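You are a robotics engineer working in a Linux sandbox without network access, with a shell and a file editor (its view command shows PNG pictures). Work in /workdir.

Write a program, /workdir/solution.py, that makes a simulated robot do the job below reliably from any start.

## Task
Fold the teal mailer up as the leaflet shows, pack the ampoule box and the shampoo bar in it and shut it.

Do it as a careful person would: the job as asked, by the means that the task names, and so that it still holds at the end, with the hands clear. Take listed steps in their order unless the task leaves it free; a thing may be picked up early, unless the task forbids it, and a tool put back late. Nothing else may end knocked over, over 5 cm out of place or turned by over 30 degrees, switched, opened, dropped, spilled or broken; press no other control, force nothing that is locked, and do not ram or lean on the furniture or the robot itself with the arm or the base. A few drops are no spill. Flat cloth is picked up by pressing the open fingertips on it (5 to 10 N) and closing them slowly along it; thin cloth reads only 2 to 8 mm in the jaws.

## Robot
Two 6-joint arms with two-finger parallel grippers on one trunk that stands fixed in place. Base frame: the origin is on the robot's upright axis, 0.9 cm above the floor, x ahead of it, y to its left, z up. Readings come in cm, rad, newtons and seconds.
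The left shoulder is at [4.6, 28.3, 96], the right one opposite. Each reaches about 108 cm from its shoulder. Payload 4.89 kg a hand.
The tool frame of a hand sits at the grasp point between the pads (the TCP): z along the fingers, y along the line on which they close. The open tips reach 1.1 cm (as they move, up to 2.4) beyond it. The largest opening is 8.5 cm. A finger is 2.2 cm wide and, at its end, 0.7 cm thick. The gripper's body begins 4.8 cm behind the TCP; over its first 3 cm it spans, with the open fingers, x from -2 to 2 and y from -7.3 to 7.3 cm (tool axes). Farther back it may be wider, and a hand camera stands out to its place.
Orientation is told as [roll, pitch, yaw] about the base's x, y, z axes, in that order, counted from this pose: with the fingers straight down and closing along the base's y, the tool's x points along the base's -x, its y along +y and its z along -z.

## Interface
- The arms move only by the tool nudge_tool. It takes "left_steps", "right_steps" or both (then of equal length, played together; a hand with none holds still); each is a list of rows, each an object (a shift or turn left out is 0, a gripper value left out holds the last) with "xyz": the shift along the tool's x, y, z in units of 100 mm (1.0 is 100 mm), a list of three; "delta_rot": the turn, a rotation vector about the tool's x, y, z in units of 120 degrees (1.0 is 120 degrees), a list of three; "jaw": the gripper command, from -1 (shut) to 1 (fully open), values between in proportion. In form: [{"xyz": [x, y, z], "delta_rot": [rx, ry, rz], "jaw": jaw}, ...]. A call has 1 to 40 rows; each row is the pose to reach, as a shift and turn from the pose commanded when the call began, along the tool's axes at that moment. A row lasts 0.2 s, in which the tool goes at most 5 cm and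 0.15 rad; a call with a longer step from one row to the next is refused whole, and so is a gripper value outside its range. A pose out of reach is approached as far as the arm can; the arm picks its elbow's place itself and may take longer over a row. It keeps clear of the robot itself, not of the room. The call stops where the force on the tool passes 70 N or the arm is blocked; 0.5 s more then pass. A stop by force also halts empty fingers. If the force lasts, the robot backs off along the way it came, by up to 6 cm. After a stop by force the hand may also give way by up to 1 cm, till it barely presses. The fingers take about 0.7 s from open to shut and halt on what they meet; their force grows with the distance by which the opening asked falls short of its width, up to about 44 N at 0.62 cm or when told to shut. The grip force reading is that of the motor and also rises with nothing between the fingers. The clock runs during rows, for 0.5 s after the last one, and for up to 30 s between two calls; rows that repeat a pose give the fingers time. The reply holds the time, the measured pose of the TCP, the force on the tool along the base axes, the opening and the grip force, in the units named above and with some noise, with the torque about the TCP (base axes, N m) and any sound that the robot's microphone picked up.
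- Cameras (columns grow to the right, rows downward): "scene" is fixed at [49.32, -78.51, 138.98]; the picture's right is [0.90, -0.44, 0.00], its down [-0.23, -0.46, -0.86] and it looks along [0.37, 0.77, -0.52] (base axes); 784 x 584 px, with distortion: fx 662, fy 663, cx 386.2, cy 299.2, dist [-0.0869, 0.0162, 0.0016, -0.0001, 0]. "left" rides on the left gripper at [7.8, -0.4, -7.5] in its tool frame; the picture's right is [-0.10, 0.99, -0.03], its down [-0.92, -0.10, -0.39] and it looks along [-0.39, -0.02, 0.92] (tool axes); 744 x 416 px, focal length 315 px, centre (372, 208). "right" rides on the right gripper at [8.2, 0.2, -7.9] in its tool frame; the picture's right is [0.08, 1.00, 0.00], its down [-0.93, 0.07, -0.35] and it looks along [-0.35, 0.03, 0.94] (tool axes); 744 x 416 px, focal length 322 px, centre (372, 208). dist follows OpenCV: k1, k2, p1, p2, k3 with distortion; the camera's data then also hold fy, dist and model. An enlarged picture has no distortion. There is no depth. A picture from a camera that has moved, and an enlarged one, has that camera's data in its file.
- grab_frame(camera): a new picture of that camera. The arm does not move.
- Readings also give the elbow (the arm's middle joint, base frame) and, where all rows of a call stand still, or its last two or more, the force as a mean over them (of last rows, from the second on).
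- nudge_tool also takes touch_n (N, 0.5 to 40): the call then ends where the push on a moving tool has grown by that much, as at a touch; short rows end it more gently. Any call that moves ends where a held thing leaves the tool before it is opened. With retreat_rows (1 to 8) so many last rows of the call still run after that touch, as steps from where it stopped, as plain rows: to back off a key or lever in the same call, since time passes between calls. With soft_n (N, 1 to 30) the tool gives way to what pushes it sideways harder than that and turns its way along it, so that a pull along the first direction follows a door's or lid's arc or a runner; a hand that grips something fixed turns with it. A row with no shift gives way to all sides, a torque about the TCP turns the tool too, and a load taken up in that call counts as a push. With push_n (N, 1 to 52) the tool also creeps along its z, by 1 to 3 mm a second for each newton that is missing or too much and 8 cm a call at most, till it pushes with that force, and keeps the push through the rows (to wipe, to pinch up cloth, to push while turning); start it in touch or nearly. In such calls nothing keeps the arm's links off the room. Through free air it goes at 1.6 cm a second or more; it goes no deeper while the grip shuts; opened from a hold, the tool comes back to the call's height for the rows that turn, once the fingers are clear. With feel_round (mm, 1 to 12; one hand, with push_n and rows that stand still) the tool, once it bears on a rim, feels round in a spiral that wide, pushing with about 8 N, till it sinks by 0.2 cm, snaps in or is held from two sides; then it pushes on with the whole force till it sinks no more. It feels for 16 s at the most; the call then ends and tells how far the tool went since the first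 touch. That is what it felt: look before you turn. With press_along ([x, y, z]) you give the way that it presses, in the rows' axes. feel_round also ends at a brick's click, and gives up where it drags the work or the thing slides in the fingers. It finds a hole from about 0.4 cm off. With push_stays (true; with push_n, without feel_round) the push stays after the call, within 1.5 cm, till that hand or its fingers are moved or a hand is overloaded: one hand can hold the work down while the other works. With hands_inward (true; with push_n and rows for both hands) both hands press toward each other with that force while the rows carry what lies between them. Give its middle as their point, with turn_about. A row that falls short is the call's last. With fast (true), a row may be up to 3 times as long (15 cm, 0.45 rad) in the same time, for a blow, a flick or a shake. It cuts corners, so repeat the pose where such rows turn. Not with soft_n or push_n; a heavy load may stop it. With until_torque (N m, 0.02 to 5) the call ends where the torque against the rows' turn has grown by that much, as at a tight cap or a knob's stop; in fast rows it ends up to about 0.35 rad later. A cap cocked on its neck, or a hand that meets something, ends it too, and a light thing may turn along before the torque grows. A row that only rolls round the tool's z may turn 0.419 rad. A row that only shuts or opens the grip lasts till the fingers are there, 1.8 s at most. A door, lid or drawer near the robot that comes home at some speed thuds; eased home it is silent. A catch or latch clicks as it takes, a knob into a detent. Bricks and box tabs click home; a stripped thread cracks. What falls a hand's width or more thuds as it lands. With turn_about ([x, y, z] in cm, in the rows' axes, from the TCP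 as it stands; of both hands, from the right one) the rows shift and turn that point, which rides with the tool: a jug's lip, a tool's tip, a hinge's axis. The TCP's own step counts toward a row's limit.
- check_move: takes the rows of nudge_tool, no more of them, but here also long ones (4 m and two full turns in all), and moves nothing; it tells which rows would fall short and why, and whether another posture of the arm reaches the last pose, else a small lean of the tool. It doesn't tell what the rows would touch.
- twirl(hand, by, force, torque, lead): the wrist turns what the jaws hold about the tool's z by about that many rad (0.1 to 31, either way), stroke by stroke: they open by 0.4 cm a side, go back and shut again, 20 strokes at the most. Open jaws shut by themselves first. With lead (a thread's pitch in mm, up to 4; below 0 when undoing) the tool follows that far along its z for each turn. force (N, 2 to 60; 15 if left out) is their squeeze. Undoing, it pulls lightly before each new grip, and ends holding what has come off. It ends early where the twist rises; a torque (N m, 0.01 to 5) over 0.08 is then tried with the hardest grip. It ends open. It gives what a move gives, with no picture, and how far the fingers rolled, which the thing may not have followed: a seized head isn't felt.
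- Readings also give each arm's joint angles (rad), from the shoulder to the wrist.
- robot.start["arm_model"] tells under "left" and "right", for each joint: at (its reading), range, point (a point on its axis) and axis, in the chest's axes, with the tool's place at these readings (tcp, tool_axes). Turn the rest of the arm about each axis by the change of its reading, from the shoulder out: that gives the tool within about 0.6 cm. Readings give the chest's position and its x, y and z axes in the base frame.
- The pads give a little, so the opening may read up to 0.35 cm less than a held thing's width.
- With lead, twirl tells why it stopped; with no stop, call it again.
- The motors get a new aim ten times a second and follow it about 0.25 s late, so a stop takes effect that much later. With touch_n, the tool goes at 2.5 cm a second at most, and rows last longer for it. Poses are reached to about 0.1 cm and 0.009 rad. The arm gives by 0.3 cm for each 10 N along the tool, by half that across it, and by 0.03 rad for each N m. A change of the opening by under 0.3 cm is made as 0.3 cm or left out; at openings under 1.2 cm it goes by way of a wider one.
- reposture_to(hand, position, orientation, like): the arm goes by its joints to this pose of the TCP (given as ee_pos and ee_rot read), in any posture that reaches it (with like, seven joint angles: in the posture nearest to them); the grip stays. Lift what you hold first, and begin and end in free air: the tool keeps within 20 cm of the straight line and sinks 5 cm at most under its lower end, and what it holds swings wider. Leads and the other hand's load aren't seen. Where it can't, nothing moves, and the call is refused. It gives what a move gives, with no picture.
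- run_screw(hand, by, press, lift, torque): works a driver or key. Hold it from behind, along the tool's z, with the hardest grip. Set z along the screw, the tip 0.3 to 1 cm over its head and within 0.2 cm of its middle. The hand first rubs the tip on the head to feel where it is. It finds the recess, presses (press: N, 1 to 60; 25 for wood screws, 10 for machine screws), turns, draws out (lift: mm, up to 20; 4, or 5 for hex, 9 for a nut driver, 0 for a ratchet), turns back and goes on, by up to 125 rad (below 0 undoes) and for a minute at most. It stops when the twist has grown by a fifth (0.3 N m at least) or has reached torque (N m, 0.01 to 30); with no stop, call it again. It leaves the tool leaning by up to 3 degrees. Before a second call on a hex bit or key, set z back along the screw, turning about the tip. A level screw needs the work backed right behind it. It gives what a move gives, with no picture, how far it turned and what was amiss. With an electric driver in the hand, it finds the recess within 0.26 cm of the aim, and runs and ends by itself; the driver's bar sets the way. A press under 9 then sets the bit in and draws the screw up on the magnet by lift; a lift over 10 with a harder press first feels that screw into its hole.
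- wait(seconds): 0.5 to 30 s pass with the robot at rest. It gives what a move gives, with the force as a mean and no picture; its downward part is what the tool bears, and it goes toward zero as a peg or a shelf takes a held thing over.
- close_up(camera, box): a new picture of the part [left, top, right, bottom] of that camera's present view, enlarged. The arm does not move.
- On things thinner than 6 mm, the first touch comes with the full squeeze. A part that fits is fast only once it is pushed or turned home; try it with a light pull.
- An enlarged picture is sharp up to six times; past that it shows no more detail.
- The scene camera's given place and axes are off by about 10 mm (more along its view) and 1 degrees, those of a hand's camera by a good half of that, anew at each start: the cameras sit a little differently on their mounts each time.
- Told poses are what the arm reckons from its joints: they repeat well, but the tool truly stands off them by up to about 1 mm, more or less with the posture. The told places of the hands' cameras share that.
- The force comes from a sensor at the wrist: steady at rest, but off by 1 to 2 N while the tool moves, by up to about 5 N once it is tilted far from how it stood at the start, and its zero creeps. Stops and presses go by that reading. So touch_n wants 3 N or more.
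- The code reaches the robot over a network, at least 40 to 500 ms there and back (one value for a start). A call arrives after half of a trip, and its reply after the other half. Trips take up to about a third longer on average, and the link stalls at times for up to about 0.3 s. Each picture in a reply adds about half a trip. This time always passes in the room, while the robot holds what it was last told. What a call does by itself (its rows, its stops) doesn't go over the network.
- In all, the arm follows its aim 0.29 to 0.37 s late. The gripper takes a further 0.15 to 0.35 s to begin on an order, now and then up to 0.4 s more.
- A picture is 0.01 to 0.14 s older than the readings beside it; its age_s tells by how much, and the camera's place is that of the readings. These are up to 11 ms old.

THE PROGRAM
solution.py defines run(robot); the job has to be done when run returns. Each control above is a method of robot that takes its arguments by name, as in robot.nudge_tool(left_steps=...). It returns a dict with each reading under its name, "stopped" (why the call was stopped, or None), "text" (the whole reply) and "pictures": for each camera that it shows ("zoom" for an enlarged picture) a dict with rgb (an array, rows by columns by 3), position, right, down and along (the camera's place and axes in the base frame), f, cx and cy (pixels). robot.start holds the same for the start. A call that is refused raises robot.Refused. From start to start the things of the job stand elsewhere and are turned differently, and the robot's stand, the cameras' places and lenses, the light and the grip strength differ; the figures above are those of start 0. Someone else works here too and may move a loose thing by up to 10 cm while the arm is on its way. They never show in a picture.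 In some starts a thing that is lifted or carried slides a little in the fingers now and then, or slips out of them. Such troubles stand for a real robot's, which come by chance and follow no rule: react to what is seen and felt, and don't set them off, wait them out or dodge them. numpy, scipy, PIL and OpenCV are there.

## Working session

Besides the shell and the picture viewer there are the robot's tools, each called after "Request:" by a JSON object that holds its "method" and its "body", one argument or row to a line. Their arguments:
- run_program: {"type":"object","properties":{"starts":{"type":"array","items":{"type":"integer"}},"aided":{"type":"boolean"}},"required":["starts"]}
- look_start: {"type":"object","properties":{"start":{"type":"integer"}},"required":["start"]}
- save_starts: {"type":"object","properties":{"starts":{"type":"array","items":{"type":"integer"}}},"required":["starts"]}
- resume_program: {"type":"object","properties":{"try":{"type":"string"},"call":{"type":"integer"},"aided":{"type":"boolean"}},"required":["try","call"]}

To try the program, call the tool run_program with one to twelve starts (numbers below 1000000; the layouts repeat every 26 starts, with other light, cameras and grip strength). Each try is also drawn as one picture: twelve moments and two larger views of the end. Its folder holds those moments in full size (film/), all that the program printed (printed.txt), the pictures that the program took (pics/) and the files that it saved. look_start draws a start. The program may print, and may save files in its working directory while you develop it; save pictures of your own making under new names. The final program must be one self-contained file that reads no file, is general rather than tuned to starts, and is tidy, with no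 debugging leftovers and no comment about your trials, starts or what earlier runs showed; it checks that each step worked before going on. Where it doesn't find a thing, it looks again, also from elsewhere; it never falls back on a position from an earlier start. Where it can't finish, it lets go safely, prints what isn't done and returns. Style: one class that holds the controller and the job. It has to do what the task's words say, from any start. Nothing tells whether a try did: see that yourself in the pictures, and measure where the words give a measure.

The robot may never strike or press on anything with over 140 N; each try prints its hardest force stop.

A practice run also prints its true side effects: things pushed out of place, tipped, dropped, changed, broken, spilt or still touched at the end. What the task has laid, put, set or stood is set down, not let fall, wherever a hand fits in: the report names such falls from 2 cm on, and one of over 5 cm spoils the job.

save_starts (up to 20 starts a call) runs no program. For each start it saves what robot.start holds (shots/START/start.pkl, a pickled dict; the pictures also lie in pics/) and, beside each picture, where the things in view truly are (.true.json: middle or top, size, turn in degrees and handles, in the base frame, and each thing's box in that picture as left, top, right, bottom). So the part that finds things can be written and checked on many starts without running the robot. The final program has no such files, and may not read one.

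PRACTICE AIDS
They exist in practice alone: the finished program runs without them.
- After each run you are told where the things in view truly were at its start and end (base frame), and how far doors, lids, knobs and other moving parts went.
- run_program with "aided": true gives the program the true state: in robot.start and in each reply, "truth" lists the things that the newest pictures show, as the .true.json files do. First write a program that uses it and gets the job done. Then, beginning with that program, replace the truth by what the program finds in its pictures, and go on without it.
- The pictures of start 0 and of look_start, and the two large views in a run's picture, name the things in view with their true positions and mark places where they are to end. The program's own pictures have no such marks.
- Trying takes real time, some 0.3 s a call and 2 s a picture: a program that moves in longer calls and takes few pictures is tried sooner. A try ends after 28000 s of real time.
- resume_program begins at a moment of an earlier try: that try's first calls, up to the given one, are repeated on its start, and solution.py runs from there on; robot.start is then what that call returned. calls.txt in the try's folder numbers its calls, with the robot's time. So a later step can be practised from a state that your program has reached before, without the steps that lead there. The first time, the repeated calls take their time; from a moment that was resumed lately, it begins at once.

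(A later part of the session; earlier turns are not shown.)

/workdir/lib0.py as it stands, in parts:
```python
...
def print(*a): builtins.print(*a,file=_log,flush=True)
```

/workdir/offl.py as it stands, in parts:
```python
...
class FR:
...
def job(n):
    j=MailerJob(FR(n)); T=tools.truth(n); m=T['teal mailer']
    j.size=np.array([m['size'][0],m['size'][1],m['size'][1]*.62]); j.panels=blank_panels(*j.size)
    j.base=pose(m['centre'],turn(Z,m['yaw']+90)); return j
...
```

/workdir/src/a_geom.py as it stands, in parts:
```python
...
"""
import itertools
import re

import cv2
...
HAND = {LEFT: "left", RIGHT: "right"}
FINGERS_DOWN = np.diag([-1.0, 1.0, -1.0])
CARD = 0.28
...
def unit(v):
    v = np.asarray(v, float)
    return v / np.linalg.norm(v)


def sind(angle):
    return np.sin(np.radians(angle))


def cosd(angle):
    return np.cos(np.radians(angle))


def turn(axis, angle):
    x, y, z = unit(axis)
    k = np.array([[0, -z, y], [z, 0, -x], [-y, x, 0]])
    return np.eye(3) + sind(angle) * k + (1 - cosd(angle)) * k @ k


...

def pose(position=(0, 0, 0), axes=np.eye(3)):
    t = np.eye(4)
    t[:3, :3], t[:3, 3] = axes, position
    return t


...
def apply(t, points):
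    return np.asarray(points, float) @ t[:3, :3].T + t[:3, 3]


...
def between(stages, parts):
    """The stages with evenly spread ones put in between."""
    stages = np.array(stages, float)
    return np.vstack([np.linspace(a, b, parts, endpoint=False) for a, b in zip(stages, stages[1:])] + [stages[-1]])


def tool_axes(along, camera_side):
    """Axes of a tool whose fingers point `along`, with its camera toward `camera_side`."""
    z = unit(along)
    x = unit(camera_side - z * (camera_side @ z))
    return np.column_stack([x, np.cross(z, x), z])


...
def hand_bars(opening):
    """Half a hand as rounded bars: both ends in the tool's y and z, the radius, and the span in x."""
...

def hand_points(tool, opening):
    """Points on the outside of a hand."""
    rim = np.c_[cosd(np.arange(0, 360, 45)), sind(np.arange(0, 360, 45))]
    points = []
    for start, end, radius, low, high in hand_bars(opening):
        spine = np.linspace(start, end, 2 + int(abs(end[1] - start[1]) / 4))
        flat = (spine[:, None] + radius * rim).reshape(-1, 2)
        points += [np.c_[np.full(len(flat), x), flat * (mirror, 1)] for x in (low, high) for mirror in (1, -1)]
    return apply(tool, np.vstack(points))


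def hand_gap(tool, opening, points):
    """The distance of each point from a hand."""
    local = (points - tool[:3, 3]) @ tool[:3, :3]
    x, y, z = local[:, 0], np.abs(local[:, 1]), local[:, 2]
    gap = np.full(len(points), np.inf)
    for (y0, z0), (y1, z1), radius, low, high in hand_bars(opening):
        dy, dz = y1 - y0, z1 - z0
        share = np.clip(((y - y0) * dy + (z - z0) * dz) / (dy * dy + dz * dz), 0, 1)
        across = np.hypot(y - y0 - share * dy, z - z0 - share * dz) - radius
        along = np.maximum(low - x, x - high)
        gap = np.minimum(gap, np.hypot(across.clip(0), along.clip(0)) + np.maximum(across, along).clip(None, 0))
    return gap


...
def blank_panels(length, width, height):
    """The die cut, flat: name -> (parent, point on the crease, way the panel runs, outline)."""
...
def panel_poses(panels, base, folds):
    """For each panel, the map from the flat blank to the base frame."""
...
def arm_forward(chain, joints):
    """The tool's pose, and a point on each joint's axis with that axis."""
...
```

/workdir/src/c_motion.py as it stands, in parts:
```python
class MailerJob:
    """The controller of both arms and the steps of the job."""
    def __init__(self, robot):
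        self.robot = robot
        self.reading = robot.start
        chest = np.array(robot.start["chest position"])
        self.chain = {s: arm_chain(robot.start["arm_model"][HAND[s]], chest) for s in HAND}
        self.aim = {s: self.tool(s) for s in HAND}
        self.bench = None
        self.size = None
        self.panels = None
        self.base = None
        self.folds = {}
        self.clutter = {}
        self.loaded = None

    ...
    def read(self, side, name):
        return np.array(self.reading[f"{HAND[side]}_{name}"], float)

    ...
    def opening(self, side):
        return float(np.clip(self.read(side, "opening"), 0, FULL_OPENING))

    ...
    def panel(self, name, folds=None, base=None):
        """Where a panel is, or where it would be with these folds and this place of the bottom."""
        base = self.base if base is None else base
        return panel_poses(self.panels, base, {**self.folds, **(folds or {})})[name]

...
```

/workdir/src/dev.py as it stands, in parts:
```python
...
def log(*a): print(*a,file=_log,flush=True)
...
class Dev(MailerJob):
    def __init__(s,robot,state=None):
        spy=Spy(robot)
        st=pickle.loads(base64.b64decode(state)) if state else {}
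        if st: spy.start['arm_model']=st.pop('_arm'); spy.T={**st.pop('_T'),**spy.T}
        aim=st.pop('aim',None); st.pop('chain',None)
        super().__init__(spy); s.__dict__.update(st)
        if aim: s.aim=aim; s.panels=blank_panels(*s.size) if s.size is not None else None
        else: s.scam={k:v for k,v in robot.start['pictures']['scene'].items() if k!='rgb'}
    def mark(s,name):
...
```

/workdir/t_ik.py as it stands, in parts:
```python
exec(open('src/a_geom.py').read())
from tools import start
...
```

View /workdir/view/m.png

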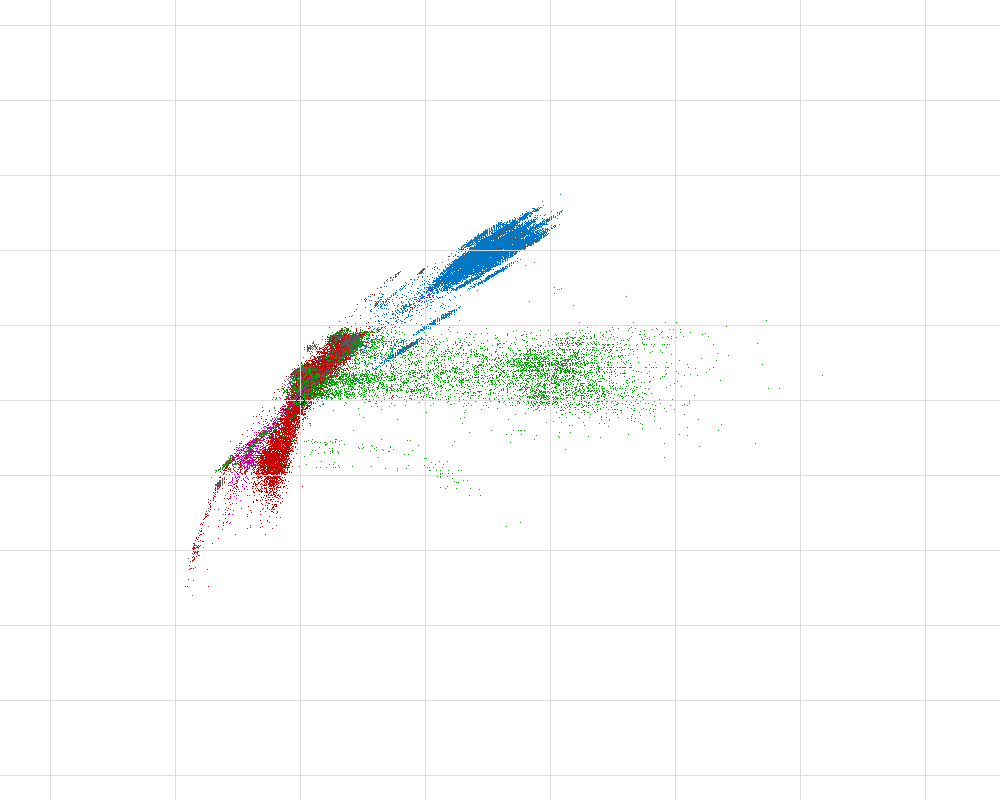

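```bash
cd /workdir
python - <<'E'
s=open('src/a_geom.py').read()
old=s[s.index('def hand_points'):s.index('def hand_gap')]
new='''def hand_parts(opening):
    """Points on the outside of each part of a hand, in the tool's frame."""
    rim = np.c_[cosd(np.arange(0, 360, 45)), sind(np.arange(0, 360, 45))]
    parts = []
    for start, end, radius, low, high in hand_bars(opening):
        spine = np.linspace(start, end, 2 + int(abs(end[1] - start[1]) / 4))
        flat = (spine[:, None] + radius * rim).reshape(-1, 2)
        parts += [np.vstack([np.c_[np.full(len(flat), x), flat * (mirror, 1)] for x in (low, high)]) for mirror in (1, -1)]
    return parts


@functools.lru_cache(maxsize=64)
def hand_shape(opening):
    return np.vstack(hand_parts(opening))


def hand_points(tool, opening):
    return apply(tool, hand_shape(round(opening, 1)))


'''
s=s.replace(old,new).replace("import itertools\nimport re\n","import functools\nimport itertools\nimport re\nfrom types import SimpleNamespace\n")
open('src/a_geom.py','w').write(s)
E
cat > src/b_vision.py <<'E'


# ---------------------------------------------------------------- pictures

def tint_of(rgb):
    """Green and blue against red, which shadows hardly change."""
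    return np.log((rgb[..., 1:] + 4) / (rgb[..., :1] + 4))


def teal(tint):
    return np.minimum(tint[..., 0], 0.8 * tint[..., 1]) - 0.45


def green(tint):
    return np.minimum(tint[..., 0] - tint[..., 1], tint[..., 0]) - 0.4


def brown(tint):
    return np.minimum(-1.8 * tint[..., 1] - 0.45, 1 - 5 * tint[..., 0])


def project(view, points, frame=None):
    frame = view.frame if frame is None else frame
    local = (points - frame[:3, 3]) @ frame[:3, :3]
    depth = np.maximum(local[..., 2], 0.5)
    x, y = local[..., 0] / depth, local[..., 1] / depth
    if view.lens is not None:
        k1, k2, p1, p2, k3 = view.lens
        r2 = np.minimum(x * x + y * y, 1.5)
        gain = 1 + r2 * (k1 + r2 * (k2 + r2 * k3)) + 2 * (p1 * y + p2 * x)
        x, y = x * gain + p2 * r2, y * gain + p1 * r2
    return np.stack([x, y], axis=-1) * view.focal + view.centre


def on_level(view, pixel, level):
    """The point at this height that a pixel shows."""
    flat = (np.asarray(pixel, float) - view.centre) / view.focal
    if view.lens is not None:
        flat = cv2.undistortPoints(flat.reshape(1, 1, 2), np.eye(3), np.array(view.lens, float)).ravel()
    ray = view.frame[:3, :3] @ (*flat, 1)
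    return view.frame[:3, 3] + ray * (level - view.frame[2, 3]) / min(ray[2], -0.01)


def sample(image, pixels, outside=0.0):
    pixels = np.clip(pixels, -9, 9999).astype(np.float32)
    values = cv2.remap(image, pixels.reshape(len(pixels), -1, 2), None, cv2.INTER_LINEAR, borderValue=(outside,) * 4)
    return values.reshape(pixels.shape[:-1] + image.shape[2:])


def ahead_of(view, polygon):
    """The part of a polygon that lies before the camera."""
    depth = (polygon - view.frame[:3, 3]) @ view.frame[:3, 2] - 1
    if (depth > 0).all():
        return polygon
    kept = []
    for p, q, a, b in zip(polygon, np.roll(polygon, -1, axis=0), depth, np.roll(depth, -1)):
        kept += [p] * int(a > 0) + ([p + (q - p) * a / (a - b)] if a * b < 0 else [])
    return np.array(kept)


def overlap(views, polygons):
    """How much teal the polygons cover in the views, less all else that they cover."""
    total = 0.0
    for view in views:
        covered = np.zeros(view.votes.shape, np.uint8)
        for polygon in polygons:
            polygon = ahead_of(view, polygon)
            if len(polygon):
                cv2.fillConvexPoly(covered, np.int32(project(view, polygon) * 8), 1, shift=4)
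        scale = np.linalg.norm(polygons[0].mean(axis=0) - view.frame[:3, 3]) / view.focal[0]
        total += scale * cv2.mean(view.votes, covered)[0] * cv2.countNonZero(covered)
    return total


def climb(score, start, steps, rounds=3):
    """A local best of a score, by ever shorter steps in each of its arguments."""
    best, value = np.array(start, float), score(start)
    for moves in (np.diag(steps) / 2 ** i for i in range(rounds)):
        better = True
        while better:
            better = False
            for move in np.vstack([moves, -moves]):
                while (tried := score(best + move)) > value:
                    best, value, better = best + move, tried, True
    return best, value


def blobs(mask, count):
    """The middles of the largest patches of a mask."""
    _, _, stats, middles = cv2.connectedComponentsWithStats(mask.astype(np.uint8))
    return [middles[i] for i in 1 + np.argsort(-stats[1:, 4])[:count] if stats[i, 4] > 40]


def edge_normals(view, points, along, outward):
    pixels = project(view, points)
    run = project(view, points + 0.05 * along) - pixels
    normals = run[:, ::-1] * (1, -1) / (np.linalg.norm(run, axis=1)[:, None] + 1e-9)
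    sense = np.sign(((project(view, points + 0.05 * outward) - pixels) * normals).sum(axis=1))
    return pixels, normals * sense[:, None]


def find_edges(view, pixels, normals, colour, reach):
    """Search `reach` pixels along the normals for where a colour ends: the pixels, and which were found."""
    span = int(reach.max()) + 5
    offsets = np.arange(-span, span + 1)
    line = pixels[:, None] + offsets[:, None] * normals[:, None]
    rgb, hidden = sample(view.rgb, line), sample(view.hidden, line, 1.0) > 0
    level = np.clip(colour(tint_of(rgb) - view.wood), -0.3, 0.3)
    inside, outside = (level[:, :-6] + level[:, 1:-5]) / 2, np.minimum(level[:, 4:-2], level[:, 5:-1])
    usable = (inside > 0) & (outside < 0) & ~hidden[:, :-6] & ~hidden[:, 6:]
    strength = usable * (inside - outside) * (1 - (offsets[3:-3] / (reach[:, None] + 2)) ** 2)
    rows, at = np.arange(len(pixels)), strength.argmax(axis=1)
    near = rgb[rows[:, None], at[:, None] + np.arange(7)]
    contrast = near[:, 0] - near[:, 5]
    share = np.einsum("nkc,nc->nk", near[:, :6] - near[:, 5:6], contrast) / ((contrast ** 2).sum(axis=1) + 1)[:, None]
    offset = offsets[at] - 0.5 + share.clip(0, 1).sum(axis=1)
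    return pixels + offset[:, None] * normals, strength[rows, at] > 0.1


def rim_samples(panels, counts):
    """Points along the rims of all panels, flat: their panel's number, place, way along and way out."""
    rows = []
    for number, (*_, outline) in enumerate(panels.values()):
        for p, q, count in zip(outline, np.roll(outline, 1, axis=0), counts[number]):
            along = unit(q - p)
            outward = np.array([along[1], -along[0], 0])
            outward *= np.sign(outward @ (p - outline.mean(axis=0)))
            rows += [(number, p + (i + 0.5) / count * (q - p), along, outward) for i in range(count)]
    return [np.array(column) for column in zip(*rows)]


def rim_counts(panels):
    return [np.int32(np.linalg.norm(outline - np.roll(outline, 1, axis=0), axis=1) / 0.6) for *_, outline in panels.values()]


def first_face(panels, poses, eye, targets):
    """For the ray to each target the number of the panel that it meets first; -1 for none or a cut edge."""
    nearest, met = np.full(len(targets), np.inf), np.full(len(targets), -1)
    for number, (name, (_, _, _, outline)) in enumerate(panels.items()):
        _, middles, _, normals = rim_samples({name: panels[name]}, [[1] * len(outline)])
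        creases = [(crease, way) for other, (parent, crease, way, _) in panels.items() if parent and name in (other, parent)]
        covered = [any(abs((middle - crease) @ way) < 0.01 for crease, way in creases) for middle in middles] + [True] * 2
        middles, normals = np.vstack([middles, CARD / 2 * Z, -CARD / 2 * Z]), np.vstack([normals, Z, -Z])
        origin = apply(np.linalg.inv(poses[name]), eye)
        rate = (targets - eye) @ poses[name][:3, :3] @ normals.T + 1e-12
        time = ((middles - origin) * normals).sum(axis=1) / rate
        entries = np.where(rate < 0, time, 0)
        entry = entries.max(axis=1)
        hit = (entry < np.where(rate > 0, time, np.inf).min(axis=1)) & (entry < nearest)
        nearest[hit], met[hit] = entry[hit], np.where(np.array(covered)[entries.argmax(axis=1)], number, -1)[hit]
    return met


def placed(poses, numbers, points, shift=1.0):
    """Flat points, or with no shift directions, each taken along by its own panel."""
    maps = np.array(list(poses.values()))[numbers]
    return np.einsum("nij,nj->ni", maps[:, :3, :3], points) + shift * maps[:, :3, 3]


def match_card(view, panels, poses, rims, reach):
    """Find the edges of teal that the card should show, up to `reach` cm from where they are expected."""
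    eye = view.frame[:3, 3]
    numbers, flat, along, outward = rims
    middle, up = placed(poses, numbers, flat), placed(poses, numbers, 0 * flat + Z, 0)
    facing = ((eye - middle) * up).sum(axis=1) / np.linalg.norm(eye - middle, axis=1)
    faces = np.sign(facing)[:, None] * CARD / 2
    points = middle + faces * up
    pixels, normals = edge_normals(view, points, placed(poses, numbers, along, 0), placed(poses, numbers, outward, 0))
    pixel_size = (points - eye) @ view.frame[:3, 2] / view.focal[0]
    across = normals @ view.frame[:3, :2].T * pixel_size[:, None]
    inner, outer = first_face(panels, poses, eye, np.vstack([points - 2 * across, points + 2 * across])).reshape(2, -1)
    shown = np.flatnonzero((inner == numbers) & (outer < 0) & (np.abs(facing) > 0.1) & (pixel_size > 0.01)
                           & (sample(view.hidden, pixels, 1.0) == 0))
    if not len(shown):
        return None
    found, good = find_edges(view, pixels[shown], normals[shown], teal, np.minimum(reach / pixel_size[shown], 40))
    kept = shown[good]
    return SimpleNamespace(view=view, index=kept, faces=faces[kept] * Z, pixels=found[good], normals=normals[kept],
                           pixel_size=pixel_size[kept], expected=numbers[shown])


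def edge_misses(match, points, frame=None):
    """How far, in cm, the points lie off the edges that were found for them."""
    return ((project(match.view, points, frame) - match.pixels) * match.normals).sum(axis=1) * match.pixel_size


def settle(misses, start, spread, tolerance):
    """The values, each within about its spread of zero, that make most of the misses small."""
    values = np.array(start, float)
    now = misses(values)
    slopes = np.column_stack([(misses(values + step) - now) / 1e-3 for step in 1e-3 * np.eye(len(values))])
    change = 0 * values
    for limit in tolerance * np.array([4, 2, 1, 1, 1]):
        weights = 1 / (1 + ((now + slopes @ change) / limit) ** 2) ** 2 / 0.2 ** 2
        stiffness = slopes.T * weights @ slopes + np.diag(1 / spread ** 2)
        change = -np.linalg.solve(stiffness, slopes.T @ (weights * now) + values / spread ** 2)
    return values + change, np.sqrt(np.diag(np.linalg.inv(stiffness)))


def small_pose(values):
    return pose(values[:3], Rotation.from_rotvec(np.radians(values[3:])).as_matrix())


def level_pose(x, y, z, heading):
    return pose((x, y, z), turn(Z, heading))
E
cat > src/d_sight.py <<'E'

    # ------------------------------------------------------------ looking

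    def view(self, camera, picture=None):
        """A camera's picture with its corrected place and with what the arms hide in it."""
        picture = picture or self.robot.grab_frame(camera=camera)["pictures"][camera]
        told = pose(picture["position"], np.column_stack([picture[key] for key in ("right", "down", "along")]))
        view = SimpleNamespace(camera=camera, told=told, frame=told @ self.mount[camera], lens=picture.get("dist"),
                               focal=np.array([picture["f"], picture.get("fy", picture["f"])]),
                               centre=np.array([picture["cx"], picture["cy"]]) - 0.5, wood=self.wood[camera],
                               rgb=cv2.GaussianBlur(np.float32(picture["rgb"]), (3, 3), 0.6))
        view.hidden = np.zeros(view.rgb.shape[:2], np.float32)
        for side in HAND:
            self.hide_arm(view, side)
        view.tint = tint_of(cv2.blur(view.rgb, (3, 3))) - view.wood
        view.votes = np.float32(np.clip(10 * teal(view.tint), -1, 1) * (1 - view.hidden))[::2, ::2].copy()
        return view

    def hide_arm(self, view, side):
        eye, along, tool = view.frame[:3, 3], view.frame[:3, 2], self.tool(side)
        own = view.camera == HAND[side]
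        for part in hand_parts(self.opening(side))[:14 if own else None]:
            points = apply(tool, part)
            points = points[(points - eye) @ along > 1]
            if len(points):
                hull = cv2.convexHull(np.int32(project(view, points)))
                cv2.fillConvexPoly(view.hidden, hull, 1)
                cv2.polylines(view.hidden, [hull], True, 1, 17 if own else 9)
        joints = arm_forward(self.chain[side], self.joints(side))[1]
        for point in [] if own else between([*joints[1:5], joints[5] - 10 * tool[:3, 2], joints[5]], 8):
            depth = (point - eye) @ along
            if depth > 8:
                rim = point + 7 * np.c_[cosd(np.arange(0, 360, 30)), sind(np.arange(0, 360, 30))] @ tool_axes(point - eye, X).T[:2]
                cv2.fillConvexPoly(view.hidden, np.int32(project(view, rim)), 1)

    def cover(self, views, base, folds=None, panels=None):
        panels = panels or self.panels
        poses = panel_poses(panels, base, {**self.folds, **(folds or {})})
        return overlap(views, [apply(poses[name], outline) for name, (*_, outline) in panels.items()])

    def refine(self, views, folds=None, level=0.05, size=None, cameras=(), reaches=(1.2, 0.6, 0.3, 0.3)):
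        """Fit the mailer to the edges in the views, and tell what share of its edges is where it should be.

        Its place is always fitted; `folds`, `level` and `size` tell how far those may be off, and
        the mounts of the `cameras` are corrected along with it.
        """
        folds = folds or {}
        base, lengths, angles, mount = self.base, self.size, dict(self.folds), dict(self.mount)
        spread = np.r_[3, 3, level, 15, list(folds.values()), [size] * 3 * bool(size), [0.7] * 6 * len(cameras)]
        counts, values, matches = rim_counts(self.panels), 0 * spread, []
        rims = functools.lru_cache(lambda lengths: rim_samples(blank_panels(*lengths), counts))

        def adopt(values):
            place, bends, growth, mounts = np.split(values, np.cumsum([4, len(folds), 3 * bool(size)]))
            self.base = base @ level_pose(*place)
            self.folds.update({name: angles.get(name, 0) + bend for name, bend in zip(folds, bends)})
            if size:
                self.size = lengths + growth
                self.panels = blank_panels(*self.size)
            self.mount.update({name: mount[name] @ small_pose(row) for name, row in zip(cameras, mounts.reshape(-1, 6))})
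            for view in views:
                view.frame = view.told @ self.mount[view.camera]
            return panel_poses(self.panels, self.base, self.folds)

        def misses(values):
            poses = adopt(values)
            numbers, flat = rims(tuple(self.size))[:2]
            return np.concatenate([edge_misses(m, placed(poses, numbers[m.index], flat[m.index] + m.faces)) for m in matches])

        for reach in reaches:
            poses = adopt(values)
            matches = [m for view in views if (m := match_card(view, self.panels, poses, rims(tuple(self.size)), reach))]
            if not matches:
                return 0.0
            values, doubt = settle(misses, values, spread, reach / 2.5)
        self.doubt = dict(zip(["x", "y", "z", "heading", *folds], doubt))
        self.matches = matches
        return np.sum(np.abs(misses(values)) < 0.15) / max(sum(len(m.expected) for m in matches), 80)

    def find_blank(self, views):
        """Search the views for the flat blank, knowing nothing of its place."""
        found = []
        for view in views:
            for pixel in blobs(view.votes > 0, 1):
                guesses = [np.r_[on_level(view, 2 * pixel, level) - 6 * turn(Z, heading) @ X, heading]
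                           for level in range(55, 96, 5) for heading in range(0, 360, 20)]
                guesses.sort(key=lambda guess: -self.cover(views, level_pose(*guess)))
                found += [climb(lambda v: self.cover(views, level_pose(*v)), guess, (2, 2, 2, 8)) for guess in guesses[:3]]
        if not found:
            return False
        self.base = level_pose(*max(found, key=lambda pair: pair[1])[0])
        return self.refine(views, level=3, size=1, cameras=CAMERAS, reaches=(3, 2, 1.2, 0.6, 0.3))
E
sed -i 's/^FINGERS_DOWN = /CAMERAS = ("scene", "left", "right")\nFINGERS_DOWN = /' src/a_geom.py
python - <<'E'
s=open('/workdir/src/c_motion.py').read()
s=s.replace("""        self.size = None
        self.panels = None
""","""        self.mount = {camera: np.eye(4) for camera in CAMERAS}
        self.wood = {camera: np.float32([-0.05, -0.2]) for camera in CAMERAS}
        self.size = np.array([19.0, 11.0, 7.0])
        self.panels = blank_panels(*self.size)
""")
open('/workdir/src/c_motion.py','w').write(s)
E
cat >> offl.py <<'E'

def draw(j,views,path='view/m.png',cols=3,w=620):
    ims=[]
    for v in views:
        im=(255*(v.rgb/255)**.7).astype(np.uint8); im[v.hidden>0,0]=110; im=im[...,::-1].copy()
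        po=panel_poses(j.panels,j.base,j.folds)
        for n,p in j.panels.items():
            q=ahead_of(v,apply(po[n],p[3]))
            if len(q): cv2.polylines(im,[np.int32(project(v,q)*16)],True,(0,255,255),1,cv2.LINE_AA,4)
        for m in getattr(j,'matches',[]):
            if m.view is v:
                for p in m.pixels: cv2.circle(im,tuple(np.int32(p*16)),20,(0,0,255),-1,cv2.LINE_AA,4)
        ims.append(cv2.resize(im,(w,int(w*im.shape[0]/im.shape[1])),interpolation=cv2.INTER_AREA))
    rows=[]
    for i in range(0,len(ims),cols):
        h=max(m.shape[0] for m in ims[i:i+cols]); r=np.hstack([np.pad(m,((0,h-m.shape[0]),(0,0),(0,0))) for m in ims[i:i+cols]]); rows.append(np.pad(r,((0,0),(0,w*cols-r.shape[1]),(0,0))))
    cv2.imwrite(path,np.vstack(rows))
def heading(B): return np.degrees(np.arctan2(B[1,0],B[0,0]))
E
cat > t_find.py <<'E'
from offl import *
import time
for n in range(26):
    t=job(n); j=MailerJob(FR(n)); t0=time.time()
    V=[j.view(c,j.robot.start['pictures'][c]) for c in CAMERAS]; q=j.find_blank(V)
    print(n,round(q,2),(j.base-t.base)[:3,3].round(1),round(heading(j.base)-heading(t.base),1),j.size.round(2),t.size[:2],round(time.time()-t0,1))
    if n==22: draw(j,V,cols=2,w=780)
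E
python t_find.py
```

```text
0 0.94 [ 0.1 -0.1  0.2] 0.3 [19.37 10.53  6.96] [19.4 10.6] 1.8
1 0.86 [ 0.3  0.  -0.6] -0.1 [18.74 12.16  6.88] [18.3 11.8] 1.6
2 0.91 [ 0.1 -0.6 -0.2] -0.5 [20.37 10.79  6.93] [20.2 10.7] 1.5
3 0.95 [-0.  -0.3 -0.2] -0.2 [17.74 11.81  7.34] [17.7 11.9] 1.6
4 0.12 [ 8.  -7.5 -3.1] 112.7 [23.1  14.94  4.04] [18.2 10.8] 1.7
5 0.94 [ 1.3 -0.2  0.4] -0.1 [19.35 11.63  7.47] [19.2 11.6] 1.5
6 0.93 [ 0.4  0.6 -0.9] 0.1 [17.69 11.55  7.64] [17.3 11.3] 1.6
7 0.93 [ 0.5 -0.1 -0.7] 0.1 [19.8  11.34  7.26] [19.3 11.1] 1.6
8 0.95 [-0.4 -0.5  0.4] -0.2 [17.83 10.55  6.75] [18.1 10.7] 1.6
9 0.95 [ 0.1 -0.4  0.7] 0.4 [17.08 10.78  7.28] [17.1 10.9] 1.7
10 0.96 [ 0.4 -0.1  0.2] -0.7 [20.4  10.71  6.55] [20.4 10.7] 1.6
11 0.95 [ 0.4 -0.1 -0.3] 0.3 [19.88 10.67  6.55] [19.5 10.4] 1.6
12 0.93 [-0.3 -0.6  0.3] 0.4 [19.44 11.01  7.24] [19.4 11. ] 1.7
13 0.95 [ 0.2  0.  -0.3] -0.2 [17.59 11.82  6.44] [17.4 11.7] 1.5
14 0.95 [ 0.6 -0.2 -0.5] 0.3 [17.76 10.67  6.95] [17.6 10.6] 1.7
15 0.91 [-0.2  0.4 -0.6] 0.1 [20.54 12.07  6.62] [20.1 11.9] 1.7
16 0.94 [ 0.4 -0.  -0.7] 0.4 [19.75 11.93  7.01] [19.6 11.8] 1.6
17 0.96 [ 1.2  0.2 -1.2] -0.4 [21.05 11.12  6.86] [20.3 10.7] 1.9
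18 0.95 [0.  0.1 0.1] 0.1 [19.43 11.3   6.51] [19.4 11.3] 1.6
19 0.08 [17.2  0.8 -4.7] -146.1 [18.07 11.93  6.83] [18.8 10.9] 1.5
20 0.94 [-0.6  0.   0.3] -0.5 [20.09 10.54  7.23] [19.8 10.4] 1.6
21 0.91 [ 0.3 -0.1 -0.5] -0.5 [19.17 11.15  7.56] [18.9 11. ] 1.6
22 0.87 [ 0.6 -0.3 -0.2] -0.4 [18.77 11.93  7.09] [18.7 11.9] 1.7
23 0.93 [ 0.6 -0.8 -0.5] 0.1 [19.28 11.8   6.62] [19.1 11.7] 1.6
24 0.96 [-0.2 -0.3  0.8] 0.6 [18.41 11.17  6.99] [18.6 11.3] 1.7
25 0.87 [ 0.7 -0.2  0.4] -0.2 [20.26 11.95  6.43] [19.8 11.7] 1.5
```

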